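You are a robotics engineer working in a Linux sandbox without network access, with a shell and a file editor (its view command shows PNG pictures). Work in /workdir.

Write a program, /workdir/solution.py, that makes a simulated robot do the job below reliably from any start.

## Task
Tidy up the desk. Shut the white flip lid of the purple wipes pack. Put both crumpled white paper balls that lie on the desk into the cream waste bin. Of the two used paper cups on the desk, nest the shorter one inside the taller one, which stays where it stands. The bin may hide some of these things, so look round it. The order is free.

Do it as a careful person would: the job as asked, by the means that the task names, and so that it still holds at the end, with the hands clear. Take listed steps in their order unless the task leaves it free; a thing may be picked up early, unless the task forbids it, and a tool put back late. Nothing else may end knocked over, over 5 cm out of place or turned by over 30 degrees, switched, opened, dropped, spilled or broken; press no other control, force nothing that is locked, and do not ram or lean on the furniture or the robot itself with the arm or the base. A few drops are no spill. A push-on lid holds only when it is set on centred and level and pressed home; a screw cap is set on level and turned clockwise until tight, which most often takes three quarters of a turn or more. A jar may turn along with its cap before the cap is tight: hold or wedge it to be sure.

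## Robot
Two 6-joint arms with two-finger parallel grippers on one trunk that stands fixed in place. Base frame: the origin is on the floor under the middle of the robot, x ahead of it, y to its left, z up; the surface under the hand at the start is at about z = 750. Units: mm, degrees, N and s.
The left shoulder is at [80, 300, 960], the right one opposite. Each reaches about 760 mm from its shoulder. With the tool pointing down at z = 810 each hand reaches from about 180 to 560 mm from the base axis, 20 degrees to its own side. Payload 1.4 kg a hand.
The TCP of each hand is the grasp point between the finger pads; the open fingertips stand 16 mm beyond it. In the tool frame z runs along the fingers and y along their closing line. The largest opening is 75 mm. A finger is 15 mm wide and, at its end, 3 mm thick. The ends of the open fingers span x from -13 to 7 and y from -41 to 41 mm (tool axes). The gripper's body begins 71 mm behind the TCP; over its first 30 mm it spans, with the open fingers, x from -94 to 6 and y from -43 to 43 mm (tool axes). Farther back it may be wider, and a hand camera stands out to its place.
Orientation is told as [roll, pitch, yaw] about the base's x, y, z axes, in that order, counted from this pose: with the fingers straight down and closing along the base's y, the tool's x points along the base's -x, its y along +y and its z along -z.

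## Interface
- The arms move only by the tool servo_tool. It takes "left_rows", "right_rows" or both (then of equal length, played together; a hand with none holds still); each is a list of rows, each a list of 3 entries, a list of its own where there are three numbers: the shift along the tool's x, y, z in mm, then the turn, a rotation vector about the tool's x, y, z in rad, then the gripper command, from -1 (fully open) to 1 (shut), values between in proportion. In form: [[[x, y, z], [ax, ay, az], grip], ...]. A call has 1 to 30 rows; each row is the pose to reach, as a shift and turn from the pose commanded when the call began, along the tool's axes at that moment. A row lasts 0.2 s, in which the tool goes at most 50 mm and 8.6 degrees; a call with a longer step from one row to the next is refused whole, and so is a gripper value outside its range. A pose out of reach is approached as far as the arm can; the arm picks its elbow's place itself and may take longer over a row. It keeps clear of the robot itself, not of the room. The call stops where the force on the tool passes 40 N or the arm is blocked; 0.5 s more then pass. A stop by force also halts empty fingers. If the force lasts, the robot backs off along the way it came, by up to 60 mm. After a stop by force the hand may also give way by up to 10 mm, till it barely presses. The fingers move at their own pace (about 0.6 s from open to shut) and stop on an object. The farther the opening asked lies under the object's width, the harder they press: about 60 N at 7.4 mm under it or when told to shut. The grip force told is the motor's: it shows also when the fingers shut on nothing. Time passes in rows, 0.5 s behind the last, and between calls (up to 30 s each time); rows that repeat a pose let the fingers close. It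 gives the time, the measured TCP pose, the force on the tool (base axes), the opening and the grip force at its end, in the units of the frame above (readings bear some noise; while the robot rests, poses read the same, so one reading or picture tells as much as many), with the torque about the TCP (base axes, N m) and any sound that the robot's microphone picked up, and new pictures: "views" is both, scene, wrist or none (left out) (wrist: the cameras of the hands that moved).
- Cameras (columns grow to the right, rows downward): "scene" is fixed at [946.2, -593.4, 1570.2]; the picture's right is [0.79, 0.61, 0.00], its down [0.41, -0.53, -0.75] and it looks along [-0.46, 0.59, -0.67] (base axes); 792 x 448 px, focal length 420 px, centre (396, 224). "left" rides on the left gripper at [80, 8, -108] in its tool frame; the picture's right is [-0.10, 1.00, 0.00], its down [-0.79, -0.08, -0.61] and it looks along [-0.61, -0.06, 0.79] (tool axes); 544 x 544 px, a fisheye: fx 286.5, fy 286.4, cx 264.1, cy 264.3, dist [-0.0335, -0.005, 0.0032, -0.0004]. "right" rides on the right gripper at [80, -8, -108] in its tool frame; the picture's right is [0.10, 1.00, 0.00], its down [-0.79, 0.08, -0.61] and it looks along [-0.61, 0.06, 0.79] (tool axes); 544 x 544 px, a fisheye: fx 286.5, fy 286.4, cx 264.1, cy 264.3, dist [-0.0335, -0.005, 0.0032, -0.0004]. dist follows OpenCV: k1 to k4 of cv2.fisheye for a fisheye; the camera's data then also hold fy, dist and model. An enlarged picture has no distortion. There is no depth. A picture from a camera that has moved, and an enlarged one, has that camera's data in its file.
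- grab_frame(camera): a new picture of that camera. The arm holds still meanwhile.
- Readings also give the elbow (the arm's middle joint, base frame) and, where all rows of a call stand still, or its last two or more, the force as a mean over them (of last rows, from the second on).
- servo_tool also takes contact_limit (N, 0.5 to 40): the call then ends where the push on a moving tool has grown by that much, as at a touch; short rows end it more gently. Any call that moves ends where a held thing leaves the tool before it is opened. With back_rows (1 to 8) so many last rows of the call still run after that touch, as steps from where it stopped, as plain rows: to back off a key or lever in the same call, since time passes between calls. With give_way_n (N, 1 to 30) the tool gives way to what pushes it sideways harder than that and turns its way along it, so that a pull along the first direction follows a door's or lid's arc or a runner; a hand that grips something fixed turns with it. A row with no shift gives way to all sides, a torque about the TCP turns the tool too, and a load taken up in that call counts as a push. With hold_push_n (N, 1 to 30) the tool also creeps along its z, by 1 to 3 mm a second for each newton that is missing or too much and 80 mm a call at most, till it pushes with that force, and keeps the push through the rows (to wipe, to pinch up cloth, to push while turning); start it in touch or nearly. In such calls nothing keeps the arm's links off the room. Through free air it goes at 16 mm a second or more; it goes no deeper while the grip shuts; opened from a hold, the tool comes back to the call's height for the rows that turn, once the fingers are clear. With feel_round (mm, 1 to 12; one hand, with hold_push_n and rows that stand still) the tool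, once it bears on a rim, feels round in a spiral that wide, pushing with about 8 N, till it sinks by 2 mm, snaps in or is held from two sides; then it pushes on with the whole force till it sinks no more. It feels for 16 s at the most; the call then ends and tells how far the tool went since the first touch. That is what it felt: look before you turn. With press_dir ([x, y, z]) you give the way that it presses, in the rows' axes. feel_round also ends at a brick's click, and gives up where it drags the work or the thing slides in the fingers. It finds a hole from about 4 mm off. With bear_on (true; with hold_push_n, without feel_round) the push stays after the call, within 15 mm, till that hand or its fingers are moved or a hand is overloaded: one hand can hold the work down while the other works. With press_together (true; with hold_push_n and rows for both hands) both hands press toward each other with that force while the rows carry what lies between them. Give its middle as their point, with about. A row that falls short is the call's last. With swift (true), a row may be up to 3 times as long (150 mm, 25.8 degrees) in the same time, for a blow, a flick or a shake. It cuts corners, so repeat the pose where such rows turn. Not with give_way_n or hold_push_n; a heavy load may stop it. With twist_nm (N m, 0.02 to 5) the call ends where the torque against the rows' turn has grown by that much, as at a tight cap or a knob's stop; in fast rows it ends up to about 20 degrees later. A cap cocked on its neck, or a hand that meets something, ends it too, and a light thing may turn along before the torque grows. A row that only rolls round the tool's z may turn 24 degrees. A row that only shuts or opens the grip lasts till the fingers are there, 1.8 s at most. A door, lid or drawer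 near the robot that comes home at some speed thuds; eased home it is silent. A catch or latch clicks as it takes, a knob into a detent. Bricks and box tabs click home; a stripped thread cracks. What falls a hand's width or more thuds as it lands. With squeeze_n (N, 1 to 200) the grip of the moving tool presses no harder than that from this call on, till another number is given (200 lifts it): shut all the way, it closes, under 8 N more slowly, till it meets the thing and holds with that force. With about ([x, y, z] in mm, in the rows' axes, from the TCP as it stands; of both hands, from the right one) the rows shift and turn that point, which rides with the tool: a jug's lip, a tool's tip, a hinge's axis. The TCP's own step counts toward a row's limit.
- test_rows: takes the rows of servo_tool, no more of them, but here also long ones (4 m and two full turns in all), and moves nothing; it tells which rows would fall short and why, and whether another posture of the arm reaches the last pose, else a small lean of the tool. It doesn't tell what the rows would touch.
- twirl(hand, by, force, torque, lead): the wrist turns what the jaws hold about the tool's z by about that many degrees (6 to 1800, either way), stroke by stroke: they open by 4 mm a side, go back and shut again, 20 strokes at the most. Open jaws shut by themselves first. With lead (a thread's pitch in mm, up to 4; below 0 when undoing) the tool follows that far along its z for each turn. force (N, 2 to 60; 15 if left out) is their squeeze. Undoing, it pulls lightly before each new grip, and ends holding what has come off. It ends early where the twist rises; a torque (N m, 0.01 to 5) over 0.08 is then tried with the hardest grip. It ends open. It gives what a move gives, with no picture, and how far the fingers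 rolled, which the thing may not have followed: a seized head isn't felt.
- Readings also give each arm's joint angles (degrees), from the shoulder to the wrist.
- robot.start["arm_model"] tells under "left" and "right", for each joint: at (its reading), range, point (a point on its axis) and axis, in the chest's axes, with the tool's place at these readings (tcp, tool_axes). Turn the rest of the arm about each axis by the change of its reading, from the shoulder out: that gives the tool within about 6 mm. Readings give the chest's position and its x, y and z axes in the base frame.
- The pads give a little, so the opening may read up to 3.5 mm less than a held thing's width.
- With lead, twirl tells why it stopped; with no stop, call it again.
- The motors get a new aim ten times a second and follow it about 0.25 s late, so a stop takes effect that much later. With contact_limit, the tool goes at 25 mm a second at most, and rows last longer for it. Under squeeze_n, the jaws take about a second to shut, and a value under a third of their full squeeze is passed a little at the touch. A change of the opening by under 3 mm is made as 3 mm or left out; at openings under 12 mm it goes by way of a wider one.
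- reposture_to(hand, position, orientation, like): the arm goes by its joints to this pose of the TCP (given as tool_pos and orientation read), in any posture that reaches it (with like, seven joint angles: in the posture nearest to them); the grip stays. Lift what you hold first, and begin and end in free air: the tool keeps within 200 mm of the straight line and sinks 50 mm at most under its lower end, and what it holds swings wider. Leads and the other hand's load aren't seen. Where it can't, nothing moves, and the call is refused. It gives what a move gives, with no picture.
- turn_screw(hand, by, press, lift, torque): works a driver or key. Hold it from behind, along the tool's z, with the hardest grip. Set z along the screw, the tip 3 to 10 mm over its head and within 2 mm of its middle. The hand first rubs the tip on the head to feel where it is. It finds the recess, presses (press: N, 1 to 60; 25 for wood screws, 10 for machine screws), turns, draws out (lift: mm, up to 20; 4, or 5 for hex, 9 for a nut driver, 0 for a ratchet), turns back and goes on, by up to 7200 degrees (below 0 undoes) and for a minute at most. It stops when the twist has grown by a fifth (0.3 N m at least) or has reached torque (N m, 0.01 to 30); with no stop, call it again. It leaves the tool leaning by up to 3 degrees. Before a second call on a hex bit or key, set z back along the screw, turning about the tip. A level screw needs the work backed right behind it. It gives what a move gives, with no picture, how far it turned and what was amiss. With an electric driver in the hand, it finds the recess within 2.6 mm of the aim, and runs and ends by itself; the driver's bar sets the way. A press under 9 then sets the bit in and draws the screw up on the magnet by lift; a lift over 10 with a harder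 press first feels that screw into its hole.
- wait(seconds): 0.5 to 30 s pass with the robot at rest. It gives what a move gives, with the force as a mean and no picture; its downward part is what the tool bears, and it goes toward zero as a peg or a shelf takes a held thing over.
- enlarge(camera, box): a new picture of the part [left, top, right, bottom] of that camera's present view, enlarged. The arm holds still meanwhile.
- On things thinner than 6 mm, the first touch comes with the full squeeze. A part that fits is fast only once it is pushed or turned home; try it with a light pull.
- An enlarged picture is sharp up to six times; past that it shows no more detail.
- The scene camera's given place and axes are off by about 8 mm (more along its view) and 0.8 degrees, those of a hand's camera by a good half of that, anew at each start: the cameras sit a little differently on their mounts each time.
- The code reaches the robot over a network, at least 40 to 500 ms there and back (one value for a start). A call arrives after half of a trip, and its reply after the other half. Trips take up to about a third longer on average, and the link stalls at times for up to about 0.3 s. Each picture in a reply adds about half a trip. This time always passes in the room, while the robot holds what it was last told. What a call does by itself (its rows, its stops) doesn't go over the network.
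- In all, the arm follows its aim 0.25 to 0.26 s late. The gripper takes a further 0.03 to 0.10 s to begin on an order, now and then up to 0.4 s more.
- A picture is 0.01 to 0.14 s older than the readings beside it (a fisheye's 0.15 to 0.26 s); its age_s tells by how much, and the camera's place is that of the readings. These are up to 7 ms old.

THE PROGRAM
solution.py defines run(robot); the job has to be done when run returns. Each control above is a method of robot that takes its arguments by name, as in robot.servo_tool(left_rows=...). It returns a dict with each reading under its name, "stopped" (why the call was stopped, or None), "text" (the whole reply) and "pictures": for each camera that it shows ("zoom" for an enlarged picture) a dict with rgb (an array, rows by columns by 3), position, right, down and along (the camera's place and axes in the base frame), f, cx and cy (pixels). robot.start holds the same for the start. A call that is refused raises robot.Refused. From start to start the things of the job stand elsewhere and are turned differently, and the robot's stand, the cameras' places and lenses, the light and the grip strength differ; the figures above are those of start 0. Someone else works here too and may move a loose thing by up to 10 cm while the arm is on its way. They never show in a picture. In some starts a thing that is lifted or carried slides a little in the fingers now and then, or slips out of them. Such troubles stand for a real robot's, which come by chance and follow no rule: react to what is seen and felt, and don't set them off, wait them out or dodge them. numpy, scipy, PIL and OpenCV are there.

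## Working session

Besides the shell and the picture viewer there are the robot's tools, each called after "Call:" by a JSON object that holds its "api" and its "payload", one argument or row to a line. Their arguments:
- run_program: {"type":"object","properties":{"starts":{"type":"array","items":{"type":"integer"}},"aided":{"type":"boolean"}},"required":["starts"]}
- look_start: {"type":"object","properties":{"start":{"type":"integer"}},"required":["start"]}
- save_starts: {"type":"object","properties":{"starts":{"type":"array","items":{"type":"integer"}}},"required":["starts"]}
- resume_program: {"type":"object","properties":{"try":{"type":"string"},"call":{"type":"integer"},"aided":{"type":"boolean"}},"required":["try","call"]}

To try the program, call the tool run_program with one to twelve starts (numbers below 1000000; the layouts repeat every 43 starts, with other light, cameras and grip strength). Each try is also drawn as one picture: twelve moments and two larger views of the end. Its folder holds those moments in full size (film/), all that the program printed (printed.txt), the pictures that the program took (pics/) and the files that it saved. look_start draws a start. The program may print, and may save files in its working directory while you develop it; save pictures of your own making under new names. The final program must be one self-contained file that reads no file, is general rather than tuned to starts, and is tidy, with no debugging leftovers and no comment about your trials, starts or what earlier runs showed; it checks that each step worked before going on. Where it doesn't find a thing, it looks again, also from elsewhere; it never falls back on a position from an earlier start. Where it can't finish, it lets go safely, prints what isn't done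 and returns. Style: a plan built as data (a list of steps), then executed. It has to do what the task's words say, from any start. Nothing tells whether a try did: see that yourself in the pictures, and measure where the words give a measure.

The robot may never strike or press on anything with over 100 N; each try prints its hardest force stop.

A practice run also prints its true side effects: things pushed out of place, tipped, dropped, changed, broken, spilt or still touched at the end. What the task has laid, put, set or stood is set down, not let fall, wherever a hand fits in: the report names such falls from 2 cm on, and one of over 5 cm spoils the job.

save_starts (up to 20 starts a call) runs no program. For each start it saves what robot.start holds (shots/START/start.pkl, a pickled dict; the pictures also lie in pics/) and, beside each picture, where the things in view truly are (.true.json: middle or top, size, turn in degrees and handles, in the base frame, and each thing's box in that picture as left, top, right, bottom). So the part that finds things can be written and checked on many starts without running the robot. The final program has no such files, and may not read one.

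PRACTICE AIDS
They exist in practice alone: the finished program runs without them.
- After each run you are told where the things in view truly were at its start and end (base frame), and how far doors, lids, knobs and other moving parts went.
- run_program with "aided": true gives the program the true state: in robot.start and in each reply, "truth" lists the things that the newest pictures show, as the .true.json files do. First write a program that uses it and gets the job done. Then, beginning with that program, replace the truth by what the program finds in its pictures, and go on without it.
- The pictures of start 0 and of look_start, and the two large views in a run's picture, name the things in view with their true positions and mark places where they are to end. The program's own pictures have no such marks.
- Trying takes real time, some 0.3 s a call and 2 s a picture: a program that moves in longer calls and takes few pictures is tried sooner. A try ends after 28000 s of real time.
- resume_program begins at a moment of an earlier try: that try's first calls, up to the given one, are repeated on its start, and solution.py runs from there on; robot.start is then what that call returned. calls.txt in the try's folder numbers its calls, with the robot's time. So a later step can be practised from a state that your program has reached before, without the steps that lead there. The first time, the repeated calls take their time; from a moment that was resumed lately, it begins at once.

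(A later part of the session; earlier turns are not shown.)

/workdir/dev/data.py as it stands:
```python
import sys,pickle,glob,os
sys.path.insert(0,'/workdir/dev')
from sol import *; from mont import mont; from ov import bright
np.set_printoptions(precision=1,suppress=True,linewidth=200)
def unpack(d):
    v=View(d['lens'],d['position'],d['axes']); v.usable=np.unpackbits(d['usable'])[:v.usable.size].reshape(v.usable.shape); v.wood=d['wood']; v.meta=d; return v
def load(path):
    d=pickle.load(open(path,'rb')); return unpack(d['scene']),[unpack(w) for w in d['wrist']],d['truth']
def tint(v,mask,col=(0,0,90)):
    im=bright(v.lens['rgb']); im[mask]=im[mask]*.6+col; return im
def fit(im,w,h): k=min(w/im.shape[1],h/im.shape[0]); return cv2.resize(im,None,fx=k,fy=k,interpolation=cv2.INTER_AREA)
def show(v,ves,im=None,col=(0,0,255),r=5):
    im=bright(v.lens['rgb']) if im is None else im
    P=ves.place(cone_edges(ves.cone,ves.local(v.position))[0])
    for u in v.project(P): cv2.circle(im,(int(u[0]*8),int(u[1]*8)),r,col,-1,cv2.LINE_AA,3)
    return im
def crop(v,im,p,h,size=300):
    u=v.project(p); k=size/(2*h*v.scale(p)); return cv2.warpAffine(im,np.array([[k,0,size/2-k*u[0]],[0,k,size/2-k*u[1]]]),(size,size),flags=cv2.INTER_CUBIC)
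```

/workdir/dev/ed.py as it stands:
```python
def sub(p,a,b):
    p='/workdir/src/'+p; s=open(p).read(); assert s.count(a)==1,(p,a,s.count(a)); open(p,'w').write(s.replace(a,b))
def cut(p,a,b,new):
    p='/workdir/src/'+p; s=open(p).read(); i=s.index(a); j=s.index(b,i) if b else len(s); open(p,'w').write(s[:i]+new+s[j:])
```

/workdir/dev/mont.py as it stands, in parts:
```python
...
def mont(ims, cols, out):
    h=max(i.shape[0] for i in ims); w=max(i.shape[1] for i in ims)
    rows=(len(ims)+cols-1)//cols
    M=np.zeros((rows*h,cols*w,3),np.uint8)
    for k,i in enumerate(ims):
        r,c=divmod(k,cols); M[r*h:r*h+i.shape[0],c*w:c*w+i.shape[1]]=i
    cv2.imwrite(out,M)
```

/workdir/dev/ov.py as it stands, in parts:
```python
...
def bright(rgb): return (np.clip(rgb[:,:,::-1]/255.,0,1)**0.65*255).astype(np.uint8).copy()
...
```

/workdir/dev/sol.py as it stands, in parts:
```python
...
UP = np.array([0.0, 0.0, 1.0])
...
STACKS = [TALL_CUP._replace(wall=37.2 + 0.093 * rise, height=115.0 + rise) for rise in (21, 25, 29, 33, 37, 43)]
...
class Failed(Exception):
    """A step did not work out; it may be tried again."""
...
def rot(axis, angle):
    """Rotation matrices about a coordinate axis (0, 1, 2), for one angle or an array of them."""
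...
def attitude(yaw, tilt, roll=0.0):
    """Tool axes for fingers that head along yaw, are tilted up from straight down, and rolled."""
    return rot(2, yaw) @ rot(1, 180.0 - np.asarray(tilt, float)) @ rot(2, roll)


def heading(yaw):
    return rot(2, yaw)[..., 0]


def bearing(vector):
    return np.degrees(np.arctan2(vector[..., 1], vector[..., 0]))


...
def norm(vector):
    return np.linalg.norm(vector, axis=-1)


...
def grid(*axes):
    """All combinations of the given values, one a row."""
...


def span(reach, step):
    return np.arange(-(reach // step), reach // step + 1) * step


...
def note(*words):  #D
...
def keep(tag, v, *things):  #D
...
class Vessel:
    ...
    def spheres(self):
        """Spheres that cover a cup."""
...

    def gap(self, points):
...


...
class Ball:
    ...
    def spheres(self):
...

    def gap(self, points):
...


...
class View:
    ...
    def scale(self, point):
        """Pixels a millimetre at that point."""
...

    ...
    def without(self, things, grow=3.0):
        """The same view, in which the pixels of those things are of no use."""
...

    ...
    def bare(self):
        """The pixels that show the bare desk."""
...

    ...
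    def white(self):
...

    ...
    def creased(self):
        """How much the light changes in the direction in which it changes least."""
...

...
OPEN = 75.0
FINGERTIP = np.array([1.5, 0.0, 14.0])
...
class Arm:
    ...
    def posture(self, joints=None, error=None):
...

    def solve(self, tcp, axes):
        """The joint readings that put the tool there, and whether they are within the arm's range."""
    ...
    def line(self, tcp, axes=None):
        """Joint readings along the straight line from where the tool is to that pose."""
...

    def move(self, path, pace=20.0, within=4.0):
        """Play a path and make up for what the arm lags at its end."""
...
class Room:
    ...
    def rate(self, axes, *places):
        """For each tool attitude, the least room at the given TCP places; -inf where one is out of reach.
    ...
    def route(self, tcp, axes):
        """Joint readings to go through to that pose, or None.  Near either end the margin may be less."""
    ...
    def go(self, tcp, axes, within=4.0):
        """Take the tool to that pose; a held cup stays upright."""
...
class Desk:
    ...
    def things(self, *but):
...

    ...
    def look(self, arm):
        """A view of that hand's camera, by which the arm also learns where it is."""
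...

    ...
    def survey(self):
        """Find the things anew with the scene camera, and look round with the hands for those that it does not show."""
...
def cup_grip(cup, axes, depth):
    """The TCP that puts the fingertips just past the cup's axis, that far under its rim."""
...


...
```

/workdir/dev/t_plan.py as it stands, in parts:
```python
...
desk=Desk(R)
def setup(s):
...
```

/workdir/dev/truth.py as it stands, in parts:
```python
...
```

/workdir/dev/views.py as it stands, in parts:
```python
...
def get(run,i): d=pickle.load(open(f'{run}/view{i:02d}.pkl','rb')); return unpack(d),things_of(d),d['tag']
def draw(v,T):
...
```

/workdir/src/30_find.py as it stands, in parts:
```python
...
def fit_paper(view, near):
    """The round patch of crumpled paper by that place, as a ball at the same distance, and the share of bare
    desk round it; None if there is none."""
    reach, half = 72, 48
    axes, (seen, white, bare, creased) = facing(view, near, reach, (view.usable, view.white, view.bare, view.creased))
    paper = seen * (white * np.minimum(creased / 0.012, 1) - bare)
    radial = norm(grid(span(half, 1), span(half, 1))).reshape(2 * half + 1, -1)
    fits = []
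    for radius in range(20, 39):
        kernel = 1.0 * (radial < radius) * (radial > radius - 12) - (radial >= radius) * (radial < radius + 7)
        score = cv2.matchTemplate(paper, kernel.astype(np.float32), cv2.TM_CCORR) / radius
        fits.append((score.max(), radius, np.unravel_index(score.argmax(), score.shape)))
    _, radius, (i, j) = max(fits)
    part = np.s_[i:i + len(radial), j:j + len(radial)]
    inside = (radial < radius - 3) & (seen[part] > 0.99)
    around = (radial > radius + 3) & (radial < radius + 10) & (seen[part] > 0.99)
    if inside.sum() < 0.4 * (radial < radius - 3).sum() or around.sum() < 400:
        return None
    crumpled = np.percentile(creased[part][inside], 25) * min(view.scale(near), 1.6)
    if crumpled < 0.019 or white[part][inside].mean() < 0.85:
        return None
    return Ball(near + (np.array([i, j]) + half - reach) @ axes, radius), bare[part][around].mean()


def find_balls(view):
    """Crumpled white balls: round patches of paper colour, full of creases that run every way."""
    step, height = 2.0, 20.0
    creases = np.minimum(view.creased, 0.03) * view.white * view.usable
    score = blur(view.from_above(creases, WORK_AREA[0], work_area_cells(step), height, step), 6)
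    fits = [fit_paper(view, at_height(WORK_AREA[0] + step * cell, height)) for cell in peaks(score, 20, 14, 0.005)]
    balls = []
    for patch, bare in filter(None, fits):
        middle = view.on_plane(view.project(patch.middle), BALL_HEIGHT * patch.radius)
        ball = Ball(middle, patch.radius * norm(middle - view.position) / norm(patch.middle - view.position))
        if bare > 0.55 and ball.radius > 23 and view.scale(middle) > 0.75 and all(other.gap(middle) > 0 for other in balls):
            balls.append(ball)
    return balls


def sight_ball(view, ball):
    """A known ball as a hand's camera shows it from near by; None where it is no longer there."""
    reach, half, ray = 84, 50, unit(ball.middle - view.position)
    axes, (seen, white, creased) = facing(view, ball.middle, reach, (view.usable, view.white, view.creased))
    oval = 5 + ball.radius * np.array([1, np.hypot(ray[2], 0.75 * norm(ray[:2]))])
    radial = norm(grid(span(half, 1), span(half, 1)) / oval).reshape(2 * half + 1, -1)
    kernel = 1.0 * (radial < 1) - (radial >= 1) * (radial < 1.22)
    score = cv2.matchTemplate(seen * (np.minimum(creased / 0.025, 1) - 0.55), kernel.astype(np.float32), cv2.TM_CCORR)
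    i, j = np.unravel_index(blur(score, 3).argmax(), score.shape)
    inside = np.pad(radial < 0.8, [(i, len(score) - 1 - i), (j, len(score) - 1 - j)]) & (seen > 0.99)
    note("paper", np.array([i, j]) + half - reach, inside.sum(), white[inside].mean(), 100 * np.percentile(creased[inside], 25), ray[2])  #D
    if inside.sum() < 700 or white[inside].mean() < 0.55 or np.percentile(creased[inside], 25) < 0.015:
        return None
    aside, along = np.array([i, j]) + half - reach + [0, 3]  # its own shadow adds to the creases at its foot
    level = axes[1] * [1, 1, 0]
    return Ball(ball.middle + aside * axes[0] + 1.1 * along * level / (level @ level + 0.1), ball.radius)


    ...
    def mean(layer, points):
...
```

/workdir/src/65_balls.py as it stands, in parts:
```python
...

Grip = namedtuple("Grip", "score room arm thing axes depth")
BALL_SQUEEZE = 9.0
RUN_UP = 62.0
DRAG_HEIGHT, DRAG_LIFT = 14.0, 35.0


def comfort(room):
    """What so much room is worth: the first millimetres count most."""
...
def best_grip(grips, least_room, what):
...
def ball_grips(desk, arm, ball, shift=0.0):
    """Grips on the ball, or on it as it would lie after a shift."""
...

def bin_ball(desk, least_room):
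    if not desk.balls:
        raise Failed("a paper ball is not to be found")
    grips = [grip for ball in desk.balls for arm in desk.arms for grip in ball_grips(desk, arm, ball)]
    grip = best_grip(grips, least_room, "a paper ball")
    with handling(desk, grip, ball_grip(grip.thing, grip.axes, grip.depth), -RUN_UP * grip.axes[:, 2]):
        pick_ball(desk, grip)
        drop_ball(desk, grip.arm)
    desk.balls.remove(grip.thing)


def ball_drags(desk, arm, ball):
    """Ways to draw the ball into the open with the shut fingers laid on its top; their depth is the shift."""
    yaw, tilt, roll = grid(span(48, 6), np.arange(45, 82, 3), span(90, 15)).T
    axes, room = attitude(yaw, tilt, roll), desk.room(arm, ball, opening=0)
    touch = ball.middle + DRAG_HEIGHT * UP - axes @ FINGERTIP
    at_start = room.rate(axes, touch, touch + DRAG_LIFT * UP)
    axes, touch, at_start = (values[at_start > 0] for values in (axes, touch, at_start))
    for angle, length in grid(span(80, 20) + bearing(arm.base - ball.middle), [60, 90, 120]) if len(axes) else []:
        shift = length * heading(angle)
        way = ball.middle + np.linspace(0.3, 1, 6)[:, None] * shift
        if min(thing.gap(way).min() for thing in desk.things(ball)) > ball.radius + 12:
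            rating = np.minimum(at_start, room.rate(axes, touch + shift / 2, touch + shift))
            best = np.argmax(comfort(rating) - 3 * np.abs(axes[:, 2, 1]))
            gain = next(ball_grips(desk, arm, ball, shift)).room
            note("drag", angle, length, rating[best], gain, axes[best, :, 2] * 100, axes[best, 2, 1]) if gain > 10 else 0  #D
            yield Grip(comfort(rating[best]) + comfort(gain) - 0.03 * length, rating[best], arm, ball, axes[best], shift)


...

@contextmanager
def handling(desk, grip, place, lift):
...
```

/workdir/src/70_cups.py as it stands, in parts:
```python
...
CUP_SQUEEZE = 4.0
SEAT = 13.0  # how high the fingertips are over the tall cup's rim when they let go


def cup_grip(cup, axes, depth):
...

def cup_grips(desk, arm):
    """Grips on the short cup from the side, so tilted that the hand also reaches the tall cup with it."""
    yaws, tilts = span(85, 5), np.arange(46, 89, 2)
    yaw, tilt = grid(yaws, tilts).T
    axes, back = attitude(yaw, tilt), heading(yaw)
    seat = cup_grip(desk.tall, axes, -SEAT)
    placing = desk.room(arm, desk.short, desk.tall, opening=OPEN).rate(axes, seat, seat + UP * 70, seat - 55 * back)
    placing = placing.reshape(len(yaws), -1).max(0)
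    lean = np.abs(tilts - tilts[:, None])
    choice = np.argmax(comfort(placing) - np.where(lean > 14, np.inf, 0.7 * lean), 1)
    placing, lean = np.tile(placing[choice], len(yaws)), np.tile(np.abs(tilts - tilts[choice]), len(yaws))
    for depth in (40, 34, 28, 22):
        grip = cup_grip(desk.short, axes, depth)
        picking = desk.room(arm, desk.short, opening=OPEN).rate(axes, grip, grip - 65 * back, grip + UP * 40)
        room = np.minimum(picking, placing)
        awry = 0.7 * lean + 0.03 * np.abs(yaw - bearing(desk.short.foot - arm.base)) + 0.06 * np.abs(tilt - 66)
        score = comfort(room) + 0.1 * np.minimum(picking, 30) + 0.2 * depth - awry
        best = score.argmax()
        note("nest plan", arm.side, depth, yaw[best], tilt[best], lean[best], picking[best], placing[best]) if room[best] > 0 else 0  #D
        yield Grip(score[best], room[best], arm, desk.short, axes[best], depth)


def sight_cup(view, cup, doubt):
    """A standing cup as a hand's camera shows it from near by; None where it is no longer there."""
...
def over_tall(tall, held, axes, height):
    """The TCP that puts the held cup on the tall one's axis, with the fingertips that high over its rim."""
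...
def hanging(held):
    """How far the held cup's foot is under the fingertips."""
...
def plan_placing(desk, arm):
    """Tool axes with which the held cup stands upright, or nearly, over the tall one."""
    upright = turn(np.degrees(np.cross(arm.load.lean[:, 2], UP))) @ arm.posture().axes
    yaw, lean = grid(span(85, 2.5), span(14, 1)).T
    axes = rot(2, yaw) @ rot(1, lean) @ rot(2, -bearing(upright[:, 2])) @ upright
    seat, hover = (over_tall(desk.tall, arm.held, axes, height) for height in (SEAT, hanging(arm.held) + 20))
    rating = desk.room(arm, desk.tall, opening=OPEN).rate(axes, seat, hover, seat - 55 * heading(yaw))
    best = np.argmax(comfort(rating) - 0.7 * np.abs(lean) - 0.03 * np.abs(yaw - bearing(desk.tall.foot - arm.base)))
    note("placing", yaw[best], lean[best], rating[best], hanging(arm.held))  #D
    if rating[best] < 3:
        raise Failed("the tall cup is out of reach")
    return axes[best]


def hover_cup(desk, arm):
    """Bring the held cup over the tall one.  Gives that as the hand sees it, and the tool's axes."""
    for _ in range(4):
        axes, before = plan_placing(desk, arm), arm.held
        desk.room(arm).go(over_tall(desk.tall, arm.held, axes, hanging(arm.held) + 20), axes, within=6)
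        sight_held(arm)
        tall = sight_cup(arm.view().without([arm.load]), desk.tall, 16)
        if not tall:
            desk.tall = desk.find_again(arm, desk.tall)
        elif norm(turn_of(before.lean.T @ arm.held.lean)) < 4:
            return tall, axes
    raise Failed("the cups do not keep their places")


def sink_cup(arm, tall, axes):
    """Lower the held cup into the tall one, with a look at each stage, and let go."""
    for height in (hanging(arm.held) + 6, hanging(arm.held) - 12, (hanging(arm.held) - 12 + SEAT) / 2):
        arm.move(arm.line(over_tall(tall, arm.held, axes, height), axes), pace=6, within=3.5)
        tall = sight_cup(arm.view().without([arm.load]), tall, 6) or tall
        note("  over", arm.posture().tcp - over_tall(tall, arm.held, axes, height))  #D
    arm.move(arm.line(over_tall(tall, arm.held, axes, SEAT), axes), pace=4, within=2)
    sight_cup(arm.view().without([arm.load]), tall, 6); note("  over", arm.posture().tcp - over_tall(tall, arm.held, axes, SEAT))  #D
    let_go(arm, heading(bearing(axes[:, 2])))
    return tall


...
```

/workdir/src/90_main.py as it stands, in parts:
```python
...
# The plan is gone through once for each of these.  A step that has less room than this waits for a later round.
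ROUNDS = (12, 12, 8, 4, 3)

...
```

```bash
cd /workdir/dev; python3 - <<'E'
from t_plan import *
L,arm=desk.arms
setup(8); desk.balls=[]
room=desk.room(arm,desk.short,desk.tall,opening=OPEN); n=len(room.tool)
for tilt in (58,62,66,70):
  for yaw in (50,53,56,59,62):
    axes=attitude(yaw,tilt); out=[]
    for h,b in ((13,0),(48,0),(83,0),(13,55)):
        j,ok=arm.solve(cup_grip(desk.tall,axes,-h)-b*heading(yaw),axes); c,r=arm.spheres(j,room.tool); g=desk.bin.gap(c)-r
        out.append('%3d #%2d bend %2d'%(g.min(),g.argmin()-n,j[2]))
    print(tilt,yaw,*out,sep=' | ')
E
```

```text
58 | 50 |   0 # 2 bend 34 |   9 #-38 bend 16 |  -4 #-38 bend 13 |  -5 #-38 bend 59
58 | 53 |   6 # 2 bend 22 |   4 #-38 bend 13 |  -8 #-38 bend 13 |   0 #-37 bend 53
58 | 56 |   8 # 2 bend 13 |   0 #-38 bend 13 | -12 #-38 bend 13 |   3 #-36 bend 46
58 | 59 |   6 #-38 bend 13 |  -4 #-38 bend 13 | -16 #-38 bend 13 |   7 #-35 bend 35
58 | 62 |   1 #-38 bend 13 |  -9 #-38 bend 13 | -14 #-38 bend 13 |   8 #-35 bend 13
62 | 50 |  -7 # 2 bend 46 |   7 #-38 bend 39 |   3 #-38 bend 26 |  -6 #-37 bend 66
62 | 53 |   0 # 2 bend 39 |   9 #-38 bend 30 |   2 #-38 bend 13 |  -1 #-36 bend 60
62 | 56 |   6 # 2 bend 30 |  10 #-38 bend 13 |  -2 #-38 bend 13 |   2 #-35 bend 54
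62 | 59 |  10 # 4 bend 13 |   5 #-38 bend 13 |  -6 #-38 bend 13 |   6 #-35 bend 45
62 | 62 |  10 #-38 bend 13 |   0 #-37 bend 13 | -11 #-38 bend 13 |  10 #-35 bend 32
66 | 50 | -16 # 3 bend 54 |   6 #-38 bend 49 |   2 #-38 bend 42 |  -7 #-36 bend 71
66 | 53 | -10 # 3 bend 49 |   9 #-38 bend 43 |   5 #-38 bend 34 |  -2 #-35 bend 66
66 | 56 |  -4 # 3 bend 42 |  11 #-38 bend 36 |   7 #-38 bend 20 |   1 #-35 bend 60
66 | 59 |   2 # 3 bend 33 |  14 #-38 bend 21 |   3 #-38 bend 13 |   5 #-35 bend 53
66 | 62 |   4 # 4 bend 13 |   9 #-37 bend 13 |  -2 #-37 bend 13 |  10 #-35 bend 43
70 | 50 | -28 # 3 bend 60 |  -1 # 2 bend 57 |   2 #-38 bend 52 |  -8 #-35 bend 76
70 | 53 | -21 # 3 bend 56 |   5 # 2 bend 52 |   4 #-38 bend 46 |  -4 #-35 bend 71
70 | 56 | -14 # 3 bend 50 |  11 #-38 bend 46 |   7 #-38 bend 39 |   0 #-35 bend 65
70 | 59 |  -6 # 3 bend 44 |  13 #-37 bend 38 |  10 #-38 bend 28 |   5 #-35 bend 59
70 | 62 |   0 # 4 bend 34 |  15 #-36 bend 25 |   7 #-37 bend 13 |  10 #-35 bend 50
```

```bash
cd /workdir/dev; python3 - <<'E'
from ed import *
cut('65_balls.py','def ball_drags(','@contextmanager','')
sub('65_balls.py','DRAG_HEIGHT, DRAG_LIFT = 14.0, 35.0\n','STROKE, STROKE_LIFT = 75.0, 35.0\nAMPLE_ROOM = 12\n')
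sub('65_balls.py','Grip = namedtuple("Grip", "score room arm thing axes depth")\n','Grip = namedtuple("Grip", "score room arm thing axes depth")\nStroke = namedtuple("Stroke", "score room arm thing axes shift")\n')
sub('65_balls.py','''def bin_ball(desk, least_room):
    if not desk.balls:
        raise Failed("a paper ball is not to be found")
    grips = [grip for ball in desk.balls for arm in desk.arms for grip in ball_grips(desk, arm, ball)]
    grip = best_grip(grips, least_room, "a paper ball")
''','''def ball_touch(ball, axes):
    """The TCP that lays the fingertips on the ball's top, denting it a little."""
    return ball.middle + 13 * UP - axes @ FINGERTIP


def ball_strokes(desk, arm, ball):
    """Strokes of the shut fingers over the ball that roll it toward a place with room for a grip."""
    yaw, tilt, roll = grid(span(48, 6), np.arange(45, 82, 3), span(90, 15)).T
    axes, room = attitude(yaw, tilt, roll), desk.room(arm, ball, opening=0)
    touch = ball_touch(ball, axes)
    at_start = room.rate(axes, touch, touch + STROKE_LIFT * UP)
    axes, touch, at_start = (values[at_start > 0] for values in (axes, touch, at_start))
    for way in heading(span(80, 20) + bearing(arm.base - ball.middle)) if len(axes) else []:
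        rating = np.minimum(at_start, room.rate(axes, touch + STROKE / 2 * way, touch + STROKE * way))
        best = np.argmax(comfort(rating) - 2 * np.abs(axes[:, 2, 1]))
        for length in (40, 80, 120):
            if min(thing.gap(ball.middle + length * way) for thing in desk.things(ball)) < ball.radius + 12:
                break
            then = next(ball_grips(desk, arm, ball, length * way)).room
            if then >= AMPLE_ROOM:
                note("stroke", bearing(way), length, rating[best], then, axes[best, :, 2] * 100, axes[best, 2, 1])  #D
                yield Stroke(comfort(rating[best]) + comfort(then) - 0.05 * length, rating[best], arm, ball, axes[best], STROKE * way)


def roll_ball(desk, stroke):
    arm, axes, touch = stroke.arm, stroke.axes, ball_touch(stroke.thing, stroke.axes)
    note("roll", stroke.shift, stroke.room)  #D
    desk.surveyed = False
    desk.tried.append(stroke.thing)
    arm.grip(0, rows=6, squeeze_n=15)
    desk.room(arm).go(touch + STROKE_LIFT * UP, axes)
    view = desk.look(arm)
    seen = sight_ball(view, stroke.thing)
    keep("roll", view, seen or stroke.thing); note("seen", seen and seen.middle - stroke.thing.middle)  #D
    if not seen or norm(seen.middle - stroke.thing.middle) > 25:
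        raise Failed("a paper ball is not where it was")
    for place in (touch + STROKE_LIFT * UP, touch):
        arm.move(arm.line(place, axes), pace=6, within=2.5)
    keep("roll", arm.view(), stroke.thing)  #D
    for place in (touch + stroke.shift, touch + stroke.shift + 45 * UP):
        arm.move(arm.line(place, axes), pace=6, within=8)


def for_each_ball(desk, ways):
    return [way for ball in desk.balls for arm in desk.arms for way in ways(desk, arm, ball)]


def free_ball(desk, least_room):
    """Where the fingers cannot get round a ball, roll it into the open, stroke by stroke."""
    for _ in range(7):
        if any(grip.room >= AMPLE_ROOM for grip in for_each_ball(desk, ball_grips)):
            return
        strokes = [stroke for stroke in for_each_ball(desk, ball_strokes) if stroke.room >= least_room]
        if not strokes:
            return
        roll_ball(desk, max(strokes, key=lambda stroke: stroke.score))
        desk.survey()


def bin_ball(desk, least_room):
    if desk.nested or least_room < AMPLE_ROOM:  # else the short cup, which is still to go, may be all that is in the way
        free_ball(desk, least_room)
    if not desk.balls:
        raise Failed("a paper ball is not to be found")
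    grip = best_grip(for_each_ball(desk, ball_grips), least_room, "a paper ball")
''')
# flipped ball
sub('30_find.py','''    crumpled = np.percentile(creased[part][inside], 25) * min(view.scale(near), 1.6)
    if crumpled < 0.019 or white[part][inside].mean() < 0.85:
        return None
    return Ball(near + (np.array([i, j]) + half - reach) @ axes, radius), bare[part][around].mean()
''','''    alone = bare[part][around].mean()
    smooth_share = 50 if alone > 0.8 else 25  # a ball has a flat side, but so have the things next to it
    crumpled = np.percentile(creased[part][inside], smooth_share) * min(view.scale(near), 1.6)
    if crumpled < 0.019 or white[part][inside].mean() < 0.85 or alone < 0.55:
        return None
    return Ball(near + (np.array([i, j]) + half - reach) @ axes, radius)
''')
sub('30_find.py','''    """The round patch of crumpled paper by that place, as a ball at the same distance, and the share of bare
    desk round it; None if there is none."""''','''    """The round patch of crumpled paper with bare desk round it by that place, as a ball at the same distance, or None."""''')
sub('30_find.py','for patch, bare in filter(None, fits):','for patch in filter(None, fits):')
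sub('30_find.py','if bare > 0.55 and ball.radius > 23','if ball.radius > 23')
sub('30_find.py','or np.percentile(creased[inside], 25) < 0.015:','or np.median(creased[inside]) < 0.016:')
sub('30_find.py','100 * np.percentile(creased[inside], 25), ray[2])','100 * np.percentile(creased[inside], [25, 50]), ray[2])')
# twist
sub('70_cups.py','''def cup_grips(desk, arm):''','''def rate_placing(room, axes, place, hover):
    """For each tool attitude, the room at the tall cup, and the twist about that cup that suits the hover over it.

    place gives the TCP for tool attitudes and a height of the fingertips over the rim."""
    seat, twists = place(axes, SEAT), span(8, 4)
    seated = room.rate(axes, seat, seat - 55 * heading(bearing(axes[..., 2])))
    hovering = np.array([room.rate(twisted, place(twisted, hover)) for twisted in rot(2, twists)[:, None] @ axes])
    choice = np.argmax(comfort(hovering) - 0.3 * np.abs(twists)[:, None], 0)
    return np.minimum(seated, hovering[choice, np.arange(len(axes))]), twists[choice]


def cup_grips(desk, arm):''')
sub('70_cups.py','''    yaws, tilts = span(85, 5), np.arange(46, 89, 2)''','''    yaws, tilts = span(85, 2.5), np.arange(46, 89, 2)''')
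sub('70_cups.py','''    seat = cup_grip(desk.tall, axes, -SEAT)
    placing = desk.room(arm, desk.short, desk.tall, opening=OPEN).rate(axes, seat, seat + UP * 70, seat - 55 * back)
''','''    placing, _ = rate_placing(desk.room(arm, desk.short, desk.tall, opening=OPEN), axes,
                              lambda turned, height: cup_grip(desk.tall, turned, -height), SEAT + 70)
''')
sub('70_cups.py','''    """Tool axes with which the held cup stands upright, or nearly, over the tall one."""''','''    """Tool axes with which the held cup stands upright, or nearly, in the tall one, and their twist at the hover."""''')
sub('70_cups.py','''    seat, hover = (over_tall(desk.tall, arm.held, axes, height) for height in (SEAT, hanging(arm.held) + 20))
    rating = desk.room(arm, desk.tall, opening=OPEN).rate(axes, seat, hover, seat - 55 * heading(yaw))
    best = np.argmax(comfort(rating) - 0.7 * np.abs(lean) - 0.03 * np.abs(yaw - bearing(desk.tall.foot - arm.base)))
    note("placing", yaw[best], lean[best], rating[best], hanging(arm.held))  #D
    if rating[best] < 3:
        raise Failed("the tall cup is out of reach")
    return axes[best]
''','''    rating, twist = rate_placing(desk.room(arm, desk.tall, opening=OPEN), axes,
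                                 partial(over_tall, desk.tall, arm.held), hanging(arm.held) + HOVER)
    awry = 0.7 * np.abs(lean) + 0.1 * np.abs(twist) + 0.03 * np.abs(yaw - bearing(desk.tall.foot - arm.base))
    best = np.argmax(comfort(rating) - awry)
    note("placing", yaw[best], lean[best], twist[best], rating[best], hanging(arm.held))  #D
    if rating[best] < -3:
        raise Failed("the tall cup is out of reach")
    return axes[best], twist[best]
''')
sub('70_cups.py','''Gives that as the hand sees it, and the tool's axes."""
    for _ in range(4):
        axes, before = plan_placing(desk, arm), arm.held
        desk.room(arm).go(over_tall(desk.tall, arm.held, axes, hanging(arm.held) + 20), axes, within=6)
''','''Gives that as the hand sees it, the tool's axes and their twist."""
    for _ in range(4):
        (axes, twist), before = plan_placing(desk, arm), arm.held
        twisted = rot(2, twist) @ axes
        desk.room(arm).go(over_tall(desk.tall, arm.held, twisted, hanging(arm.held) + HOVER), twisted, within=6)
''')
sub('70_cups.py','            return tall, axes\n','            return tall, axes, twist\n')
sub('70_cups.py','''def sink_cup(arm, tall, axes):''','''def sink_cup(arm, tall, axes, twist):''')
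sub('70_cups.py','''        arm.move(arm.line(over_tall(tall, arm.held, axes, height), axes), pace=6, within=3.5)
        tall = sight_cup(arm.view().without([arm.load]), tall, 6) or tall
        note("  over", arm.posture().tcp - over_tall(tall, arm.held, axes, height))  #D
''','''        twisted = rot(2, twist * (height - SEAT) / (hanging(arm.held) + HOVER - SEAT)) @ axes
        arm.move(arm.line(over_tall(tall, arm.held, twisted, height), twisted), pace=6, within=3.5)
        tall = sight_cup(arm.view().without([arm.load]), tall, 6) or tall
        note("  over", arm.posture().tcp - over_tall(tall, arm.held, twisted, height))  #D
''')
sub('70_cups.py','''SEAT = 13.0  # how high the fingertips are over the tall cup's rim when they let go
''','''SEAT = 13.0  # how high the fingertips are over the tall cup's rim when they let go
HOVER = 20.0  # how high the short cup's foot is over that rim before it goes in
''')
sub('90_main.py','ROUNDS = (12, 12, 8, 4, 3)','ROUNDS = (AMPLE_ROOM, AMPLE_ROOM, 8, 4, 1, 1)')
E
cd ..; bash dev/build.sh; cd dev; python3 t_plan.py 8 19 5 27 28; python3 - <<'E'
from t_plan import *
L,Rr=desk.arms
sol.note=lambda *w: 0
for s in (9,1,17,30,2,21):
    setup(s); desk.short=None; desk.tall=Vessel(STACKS[3],desk.tall.foot); desk.balls=desk.balls[:1]; t=time.time()
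    for k in range(6):
        r=max(g.room for g in sol.for_each_ball(desk,ball_grips))
        if r>=12: print(s,'free',int(r),'%.1fs'%(time.time()-t)); break
        S=sol.for_each_ball(desk,ball_strokes)
        if not S: print(s,'none'); break
        g=max(S,key=lambda g:g.score); print(s,'grip',int(r),'stroke',g.shift[:2],int(g.room),g.axes[:,2]*100,'route',desk.room(Rr,opening=0).route(ball_touch(g.thing,g.axes)+35*UP,g.axes) is not None)
        desk.balls=[Ball(g.thing.middle+g.shift*.45,33.)]
E
```

```text
8 near  15(d0 y-9 t5 r0) lid  23(d0 y-10 t40 r0) far  24(d0 y9 t49 r0)  24(d0 y9 t49 r0) cup   4(d40 y22 t66 r0)   4(d40 y22 t66 r0)
19 near  15(d0 y-9 t5 r0) lid  24(d0 y-30 t48 r0) far   3(d-14 y-9 t57 r0)  14(d-7 y9 t57 r-12) cup  11(d22 y2 t76 r0)  11(d22 y2 t76 r0)
5 near  15(d0 y-9 t5 r0) lid  24(d0 y-30 t48 r0) far  14(d-7 y9 t57 r-12)  14(d-7 y9 t57 r-12) cup  13(d22 y-20 t76 r0)  13(d22 y-20 t76 r0)
27 near  15(d0 y-9 t5 r0) lid  22(d0 y-5 t28 r0) far  25(d0 y0 t33 r0)  25(d0 y0 t33 r0) cup  15(d40 y42 t68 r0)  15(d40 y42 t68 r0)
28 near  15(d0 y-9 t5 r0) lid  23(d0 y-10 t38 r0) far  26(d0 y27 t49 r0)  27(d0 y0 t45 r0) cup  14(d40 y2 t68 r0)  14(d40 y2 t68 r0)
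1.3181309700012207
9 grip -8 stroke [-37.3 -65.1] 10 [ 89.4  39.8 -20.8] route True
9 grip -1 stroke [-40.  -63.4] 26 [ 85.3  38.  -35.8] route True
9 free 12 0.9s
1 grip 0 stroke [-60.8 -43.9] 26 [ 73.9  53.7 -40.7] route True
1 grip 7 stroke [-44.2 -60.6] 24 [ 67.8  49.3 -54.5] route True
1 free 19 1.6s
17 grip 10 stroke [-70.4 -25.8] 27 [ 84.7  18.  -50. ] route True
17 free 16 0.8s
30 grip 11 stroke [-70.4 -25.8] 24 [ 84.7  18.  -50. ] route True
30 free 16 0.8s
2 free 16 0.1s
21 free 18 0.1s
```

Call:
{"api": "run_program", "payload": {
  "starts": [1,9,17,30,8],
  "aided": true
}}

```text
start 1: the program ran to its end; ended at 313 s after 195 calls; force stops 0; side effects: none; picture: runs/021_start1/film.png
truly, at the start (base frame, mm): wipes lid middle [660.0, 154.0, 845.0], turned to 100.0 degrees (shut 0.0, open 150.0); paper ball middle [722.0, -348.0, 773.0]; waste bin middle [539.0, -101.0, 878.0], turned 177.0 degrees; paper ball middle [487.0, 155.0, 768.0]; used paper cup middle [455.0, -365.0, 799.0], turned 170.0 degrees; tall used paper cup middle [627.0, -309.0, 808.0], turned 34.0 degrees; discarded note middle [506.0, -123.0, 754.0], its own corners [[524.0, -73.0, 754.0], [455.0, -106.0, 754.0], [488.0, -174.0, 754.0], [557.0, -141.0, 754.0]], 100% lying open; binned tissue middle [555.0, -97.0, 765.0], its own corners [[592.0, -57.0, 795.0], [505.0, -15.0, 760.0], [533.0, -138.0, 785.0], [605.0, -166.0, 754.0]], 71% lying open; wet wipe middle [660.0, 120.0, 799.0], its own corners [[592.0, 82.0, 798.0], [593.0, 153.0, 802.0], [728.0, 153.0, 802.0], [727.0, 82.0, 798.0]], 36% lying open; wet wipes pack middle [660.0, 120.0, 781.0], turned -90.0 degrees; charging plug middle [665.0, -519.0, 754.0], turned 90.0 degrees
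truly, at the end (base frame, mm): wipes lid middle [661.0, 119.0, 816.0], turned to -0.0 degrees (shut 0.0, open 150.0); paper ball middle [475.0, -97.0, 778.0]; waste bin middle [539.0, -101.0, 878.0], turned 177.0 degrees; used paper cup middle [628.0, -309.0, 848.0], turned 157.0 degrees; tall used paper cup middle [628.0, -310.0, 808.0], turned 38.0 degrees
truly, parts that move: wipes lid turns from 0 (shut) to 150 (open) degrees: 100 at the start, -0 to 100 on the way, -0 at the end; small notebook cover turns from 0 (shut) to 175 (open) degrees: -0 at the start, -0 to -0 on the way, -0 at the end; earbud case lid turns from 0 (shut) to 105 (open) degrees: -0 at the start, -0 to -0 on the way, -0 at the end; forward arrow key slides from 0 (shut) to 1 (open) mm: -0 at the start, -0 to -0 on the way, -0 at the end; down arrow key slides from 0 (shut) to 1 (open) mm: -0 at the start, -0 to -0 on the way, -0 at the end; up arrow key slides from 0 (shut) to 1 (open) mm: -0 at the start, -0 to -0 on the way, -0 at the end; back arrow key slides from 0 (shut) to 1 (open) mm: -0 at the start, -0 to -0 on the way, -0 at the end; second shift key slides from 0 (shut) to 1 (open) mm: -0 at the start, -0 to -0 on the way, -0 at the end
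Could not put the other paper ball into the bin this time: there is too little room at a paper ball.
The desk is tidy.

start 9: the program ran to its end; ended at 247 s after 143 calls; force stops 0; side effects: none; picture: runs/021_start9/film.png
truly, at the start (base frame, mm): wipes lid middle [710.0, 204.0, 845.0], turned to 100.0 degrees (shut 0.0, open 150.0); paper ball middle [772.0, -298.0, 773.0]; waste bin middle [503.0, -56.0, 878.0], turned 67.0 degrees; paper ball middle [537.0, 205.0, 768.0]; used paper cup middle [535.0, -347.0, 799.0], turned -23.0 degrees; tall used paper cup middle [687.0, -276.0, 808.0], turned 22.0 degrees; wet wipe middle [710.0, 170.0, 799.0], its own corners [[642.0, 132.0, 798.0], [643.0, 203.0, 802.0], [778.0, 203.0, 802.0], [777.0, 132.0, 798.0]], 36% lying open; wet wipes pack middle [710.0, 170.0, 781.0], turned -90.0 degrees
truly, at the end (base frame, mm): wipes lid middle [710.0, 169.0, 816.0], turned to -0.0 degrees (shut 0.0, open 150.0); paper ball middle [772.0, -298.0, 773.0]; waste bin middle [503.0, -56.0, 878.0], turned 67.0 degrees; used paper cup middle [687.0, -276.0, 848.0], turned -18.0 degrees; tall used paper cup middle [687.0, -276.0, 808.0], turned 22.0 degrees
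truly, parts that move: wipes lid turns from 0 (shut) to 150 (open) degrees: 100 at the start, -0 to 100 on the way, -0 at the end; small notebook cover turns from 0 (shut) to 175 (open) degrees: -0 at the start, -0 to -0 on the way, -0 at the end; earbud case lid turns from 0 (shut) to 105 (open) degrees: -0 at the start, -0 to -0 on the way, -0 at the end; forward arrow key slides from 0 (shut) to 1 (open) mm: -0 at the start, -0 to -0 on the way, -0 at the end; down arrow key slides from 0 (shut) to 1 (open) mm: -0 at the start, -0 to -0 on the way, -0 at the end; ctrl key slides from 0 (shut) to 1 (open) mm: -0 at the start, -0 to -0 on the way, -0 at the end; fn key slides from 0 (shut) to 1 (open) mm: -0 at the start, -0 to -0 on the way, -0 at the end; click pad slides from 0 (shut) to 1 (open) mm: -0 at the start, -0 to -0 on the way, -0 at the end
Could not put the other paper ball into the bin this time: there is too little room at a paper ball.
Could not put the other paper ball into the bin this time: there is too little room at a paper ball.
Could not put the other paper ball into the bin this time: there is too little room at a paper ball.
Could not put the other paper ball into the bin this time: there is too little room at a paper ball.
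Could not put the other paper ball into the bin this time: a paper ball is not where it was.
Could not put the other paper ball into the bin this time: a paper ball is not where it was.
Not done: put the other paper ball into the bin.

start 17: the program ran to its end; ended at 290 s after 179 calls; force stops 0; side effects: none; picture: runs/021_start17/film.png
truly, at the start (base frame, mm): wipes lid middle [710.0, 204.0, 845.0], turned to 100.0 degrees (shut 0.0, open 150.0); paper ball middle [772.0, -298.0, 773.0]; waste bin middle [504.0, -69.0, 878.0], turned 94.0 degrees; paper ball middle [537.0, 205.0, 768.0]; used paper cup middle [510.0, -353.0, 799.0], turned 60.0 degrees; tall used paper cup middle [706.0, -218.0, 808.0], turned 1.0 degrees; wet wipe middle [710.0, 170.0, 799.0], its own corners [[642.0, 132.0, 798.0], [643.0, 203.0, 802.0], [778.0, 203.0, 802.0], [777.0, 132.0, 798.0]], 36% lying open; wet wipes pack middle [710.0, 170.0, 781.0], turned -90.0 degrees; charging plug middle [715.0, -469.0, 754.0], turned 90.0 degrees
truly, at the end (base frame, mm): wipes lid middle [710.0, 169.0, 816.0], turned to -0.0 degrees (shut 0.0, open 150.0); paper ball middle [503.0, -112.0, 780.0]; waste bin middle [504.0, -69.0, 878.0], turned 94.0 degrees; paper ball middle [461.0, -72.0, 776.0]; used paper cup middle [706.0, -218.0, 843.0], turned 91.0 degrees; tall used paper cup middle [706.0, -218.0, 808.0], turned 1.0 degrees
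truly, parts that move: wipes lid turns from 0 (shut) to 150 (open) degrees: 100 at the start, -0 to 100 on the way, -0 at the end; small notebook cover turns from 0 (shut) to 175 (open) degrees: -0 at the start, -0 to -0 on the way, -0 at the end; earbud case lid turns from 0 (shut) to 105 (open) degrees: -0 at the start, -0 to -0 on the way, -0 at the end; ctrl key slides from 0 (shut) to 1 (open) mm: -0 at the start, -0 to -0 on the way, -0 at the end; fn key slides from 0 (shut) to 1 (open) mm: -0 at the start, -0 to -0 on the way, -0 at the end; click pad slides from 0 (shut) to 1 (open) mm: -0 at the start, -0 to -0 on the way, -0 at the end; lock key slides from 0 (shut) to 1 (open) mm: -0 at the start, -0 to -0 on the way, -0 at the end; shift key slides from 0 (shut) to 1 (open) mm: -0 at the start, -0 to -0 on the way, -0 at the end
Could not put the other paper ball into the bin this time: there is too little room at a paper ball.
The desk is tidy.

start 30: the program ran to its end; ended at 346 s after 204 calls; force stops 0; side effects: cup near broken; picture: runs/021_start30/film.png
truly, at the start (base frame, mm): wipes lid middle [710.0, 204.0, 845.0], turned to 100.0 degrees (shut 0.0, open 150.0); paper ball middle [772.0, -298.0, 773.0]; waste bin middle [503.0, -82.0, 878.0], turned 96.0 degrees; paper ball middle [537.0, 205.0, 768.0]; used paper cup middle [547.0, -411.0, 799.0], turned 98.0 degrees; tall used paper cup middle [710.0, -216.0, 808.0], turned -9.0 degrees; discarded note middle [476.0, -53.0, 754.0], its own corners [[529.0, -63.0, 754.0], [486.0, 0.0, 754.0], [423.0, -43.0, 754.0], [466.0, -105.0, 754.0]], 100% lying open; wet wipe middle [710.0, 170.0, 799.0], its own corners [[642.0, 132.0, 798.0], [643.0, 203.0, 802.0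], [778.0, 203.0, 802.0], [777.0, 132.0, 798.0]], 36% lying open; wet wipes pack middle [710.0, 170.0, 781.0], turned -90.0 degrees; charging plug middle [715.0, -469.0, 754.0], turned 90.0 degrees
truly, at the end (base frame, mm): wipes lid middle [710.0, 169.0, 816.0], turned to -0.0 degrees (shut 0.0, open 150.0); waste bin middle [503.0, -82.0, 878.0], turned 96.0 degrees; paper ball middle [469.0, -51.0, 773.0]; used paper cup middle [709.0, -216.0, 847.0], turned 137.0 degrees; tall used paper cup middle [709.0, -216.0, 808.0], turned -11.0 degrees
truly, parts that move: wipes lid turns from 0 (shut) to 150 (open) degrees: 100 at the start, -0 to 100 on the way, -0 at the end; small notebook cover turns from 0 (shut) to 175 (open) degrees: -0 at the start, -0 to -0 on the way, -0 at the end; earbud case lid turns from 0 (shut) to 105 (open) degrees: -0 at the start, -0 to -0 on the way, -0 at the end; forward arrow key slides from 0 (shut) to 1 (open) mm: -0 at the start, -0 to -0 on the way, -0 at the end; down arrow key slides from 0 (shut) to 1 (open) mm: -0 at the start, -0 to -0 on the way, -0 at the end; end key slides from 0 (shut) to 1 (open) mm: -0 at the start, -0 to -0 on the way, -0 at the end; ctrl key slides from 0 (shut) to 1 (open) mm: -0 at the start, -0 to -0 on the way, -0 at the end; fn key slides from 0 (shut) to 1 (open) mm: -0 at the start, -0 to -0 on the way, -0 at the end
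Could not put the other paper ball into the bin this time: there is too little room at a paper ball.
Could not nest the short cup in the tall one this time: the short cup does not sit in the tall one.
Could not put the other paper ball into the bin this time: there is too little room at a paper ball.
Could not nest the short cup in the tall one this time: there is too little room at the cups.
Could not nest the short cup in the tall one this time: there is too little room at the cups.
Could not nest the short cup in the tall one this time: there is too little room at the cups.
Could not nest the short cup in the tall one this time: there is too little room at the cups.
Could not nest the short cup in the tall one this time: there is too little room at the cups.
Not done: nest the short cup in the tall one.

start 8: the program ran to its end; ended at 285 s after 204 calls; force stops 0; side effects: none; picture: runs/021_start8/film.png
truly, at the start (base frame, mm): wipes lid middle [660.0, 154.0, 845.0], turned to 100.0 degrees (shut 0.0, open 150.0); paper ball middle [722.0, -348.0, 773.0]; waste bin middle [486.0, -162.0, 878.0], turned 51.0 degrees; paper ball middle [487.0, 155.0, 768.0]; used paper cup middle [445.0, -394.0, 799.0], turned -92.0 degrees; tall used paper cup middle [712.0, -169.0, 808.0], turned -94.0 degrees; wet wipe middle [660.0, 120.0, 799.0], its own corners [[592.0, 82.0, 798.0], [593.0, 153.0, 802.0], [728.0, 153.0, 802.0], [727.0, 82.0, 798.0]], 36% lying open; charging plug middle [665.0, -519.0, 754.0], turned 90.0 degrees; wet wipes pack middle [660.0, 120.0, 781.0], turned -90.0 degrees
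truly, at the end (base frame, mm): wipes lid middle [664.0, 117.0, 816.0], turned to -0.0 degrees (shut 0.0, open 150.0); waste bin middle [486.0, -150.0, 878.0], turned 53.0 degrees; used paper cup middle [695.0, -178.0, 843.0], turned -47.0 degrees; tall used paper cup middle [695.0, -178.0, 808.0], turned -92.0 degrees
truly, parts that move: wipes lid turns from 0 (shut) to 150 (open) degrees: 100 at the start, -0 to 100 on the way, -0 at the end; small notebook cover turns from 0 (shut) to 175 (open) degrees: -0 at the start, -0 to -0 on the way, -0 at the end; earbud case lid turns from 0 (shut) to 105 (open) degrees: -0 at the start, -0 to -0 on the way, -0 at the end; ctrl key slides from 0 (shut) to 1 (open) mm: -0 at the start, -0 to -0 on the way, -0 at the end; fn key slides from 0 (shut) to 1 (open) mm: -0 at the start, -0 to -0 on the way, -0 at the end; click pad slides from 0 (shut) to 1 (open) mm: -0 at the start, -0 to -0 on the way, -0 at the end; lock key slides from 0 (shut) to 1 (open) mm: -0 at the start, -0 to -0 on the way, -0 at the end; alt key slides from 0 (shut) to 1 (open) mm: -0 at the start, -0 to -0 on the way, -0 at the end
Could not nest the short cup in the tall one this time: there is too little room at the cups.
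Could not nest the short cup in the tall one this time: there is too little room at the cups.
Could not nest the short cup in the tall one this time: there is too little room at the cups.
Could not nest the short cup in the tall one this time: there is too little room at the cups.
Could not nest the short cup in the tall one this time: the right arm was held up: it lags behind.
The desk is tidy.
```

```bash
cd /workdir/dev; R=../runs/021_start30; awk '/== nest/{f=1} f' $R/out.txt | grep -v '^ball grip\|anchor' | head -48 | cut -c1-160 | grep -v '^\[view'; grep -n 'view' $R/out.txt | awk -F'[][]' '{printf "%s; ",$2}' | sed 's/view //g' | cut -c1-700
```

```text
== nest the short cup in the tall one 12
nest plan right 40 -12.5 64.0 0 35.51 44.8
nest plan right 34 -12.5 66.0 0 37.05 47.01
nest plan right 28 -12.5 66.0 0 43.55 47.01
nest plan right 22 -12.5 66.0 0 43.68 47.01
look right True [ 1.4 -0.3  0.3]
cup 98.0 [ 528.8 -395.7  750.5] [-1.4 -0.8  0.5] [-0.6 -2.2  0. ] 0.92
cup 98.0 [ 528.2 -396.5  750.5] [ 0.2 -1.2 -0. ] [-0.1 -1.1  0. ] 0.83
cup 98.0 [ 527.2 -396.9  750. ] [-0.3 -0.3 -0.5] [-0.2 -0.3  0. ] 0.94
cup 98.0 [ 527.7 -395.   750.1] [0.7 1.8 0.2] [-0.2 -0.1  0. ] 0.96
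off [0.7 0.6 2. ]
held 0.87 [2.4 0.7 0.8] [ 0.4 -0.4  0. ] 0.89 59.8
placing 27.5 0.0 0 27.3 57.79
held 0.87 [-0.1 -0.3  0. ] [ 0.6 -0.7 -0. ] 0.96 59.8
cup 115.0 [ 692.7 -199.8  752. ] [-0.4  4.4  2. ] [ 0.6 -0.1  0. ] 0.92
cup 115.0 [ 693.3 -200.   752.5] [ 0.7 -0.   0.5] [ 0.5 -0.   0. ] 0.9
  over [-0.9 -0.2 -1.1]
cup 115.0 [ 693.6 -199.5  752. ] [-0.1  0.3 -0.5] [ 0.6 -0.3  0. ] 0.87
  over [-0.4  0.6 -0.8]
cup 115.0 [ 693.  -199.9  751.1] [-0.4 -0.3 -0.9] [ 0.5 -0.1  0. ] 0.87
  over [ 0.5  0.9 -0.5]
cup 115.0 [ 692.5 -200.4  751.8] [-0.2 -0.4  0.8] [0.4 0.2 0. ] 0.8
  over [ 0.3  0.5 -0.5]
stack [ 691.5 -204.2  750. ] [0.41, 0.49, 0.72, 0.72, 0.56, 0.51, 0.57, 0.51]
cups
cups
cups
cups
cups
cups
0 survey; 1 round; 2 round; 3 round; 4 round; 5 ball; 6 at; 7 lifted; 8 again; 9 dropped; 10 survey; 11 lid; 12 lid; 13 lid; 14 survey; 15 cup; 16 cup; 17 cup; 18 cup; 19 held; 20 held; 21 cup; 22 cup; 23 cup; 24 cup; 25 cup; 26 stack; 27 survey; 28 round; 29 round; 30 round; 31 round; 32 round; 33 round; 34 round; 35 round; 36 round; 37 round; 38 round; 39 round; 40 roll; 41 roll; 42 survey; 43 ball; 44 at; 45 lifted; 46 again; 47 dropped; 48 survey; 
```

```bash
cd /workdir/dev; python3 - <<'E'
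from views import *
R='../runs/021_start30'; ims=[]
for i in (18,19,25,26):
    v,T,tag=get(R,i); ims.append(fit(draw(v,T),390,390))
for i in (14,27):
    v,T,tag=get(R,i); ims.append(crop(v,bright(v.lens['rgb']),np.array([692,-202,830.]),110,390))
v,T,tag=get(R,14); ims.append(crop(v,bright(v.lens['rgb']),np.array([528,-395,800.]),110,390))
v,T,tag=get(R,48); ims.append(crop(v,draw(v,T),np.array([692,-202,830.]),110,390))
mont(ims,4,'a.png')
E
grep -h '^held' ../runs/01[678]_*/out.txt ../runs/021*/out.txt | awk '{print $NF}' | sort -n | uniq | tr '\n' ' '; cat ../runs/021_start30/printed.txt | head -5; ls ../runs/021_start30
```

```text
56.4 57.4 57.5 58.3 58.7 59.2 59.3 59.5 59.7 59.8 59.9 60.5 60.9 61.0 61.2 61.9 62.0 62.1 62.2 62.3 63.5 Could not put the other paper ball into the bin this time: there is too little room at a paper ball.
Could not nest the short cup in the tall one this time: the short cup does not sit in the tall one.
Could not put the other paper ball into the bin this time: there is too little room at a paper ball.
Could not nest the short cup in the tall one this time: there is too little room at the cups.
Could not nest the short cup in the tall one this time: there is too little room at the cups.
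calls.txt
film
film.png
out.txt
pics
printed.txt
solution.py
view00.pkl
view01.pkl
view02.pkl
view03.pkl
view04.pkl
view05.pkl
view06.pkl
view07.pkl
view08.pkl
view09.pkl
view10.pkl
view11.pkl
view12.pkl
view13.pkl
view14.pkl
view15.pkl
view16.pkl
view17.pkl
view18.pkl
view19.pkl
view20.pkl
view21.pkl
view22.pkl
view23.pkl
view24.pkl
view25.pkl
view26.pkl
view27.pkl
view28.pkl
view29.pkl
view30.pkl
view31.pkl
view32.pkl
view33.pkl
view34.pkl
view35.pkl
view36.pkl
view37.pkl
view38.pkl
view39.pkl
view40.pkl
view41.pkl
view42.pkl
view43.pkl
view44.pkl
view45.pkl
view46.pkl
view47.pkl
view48.pkl
```

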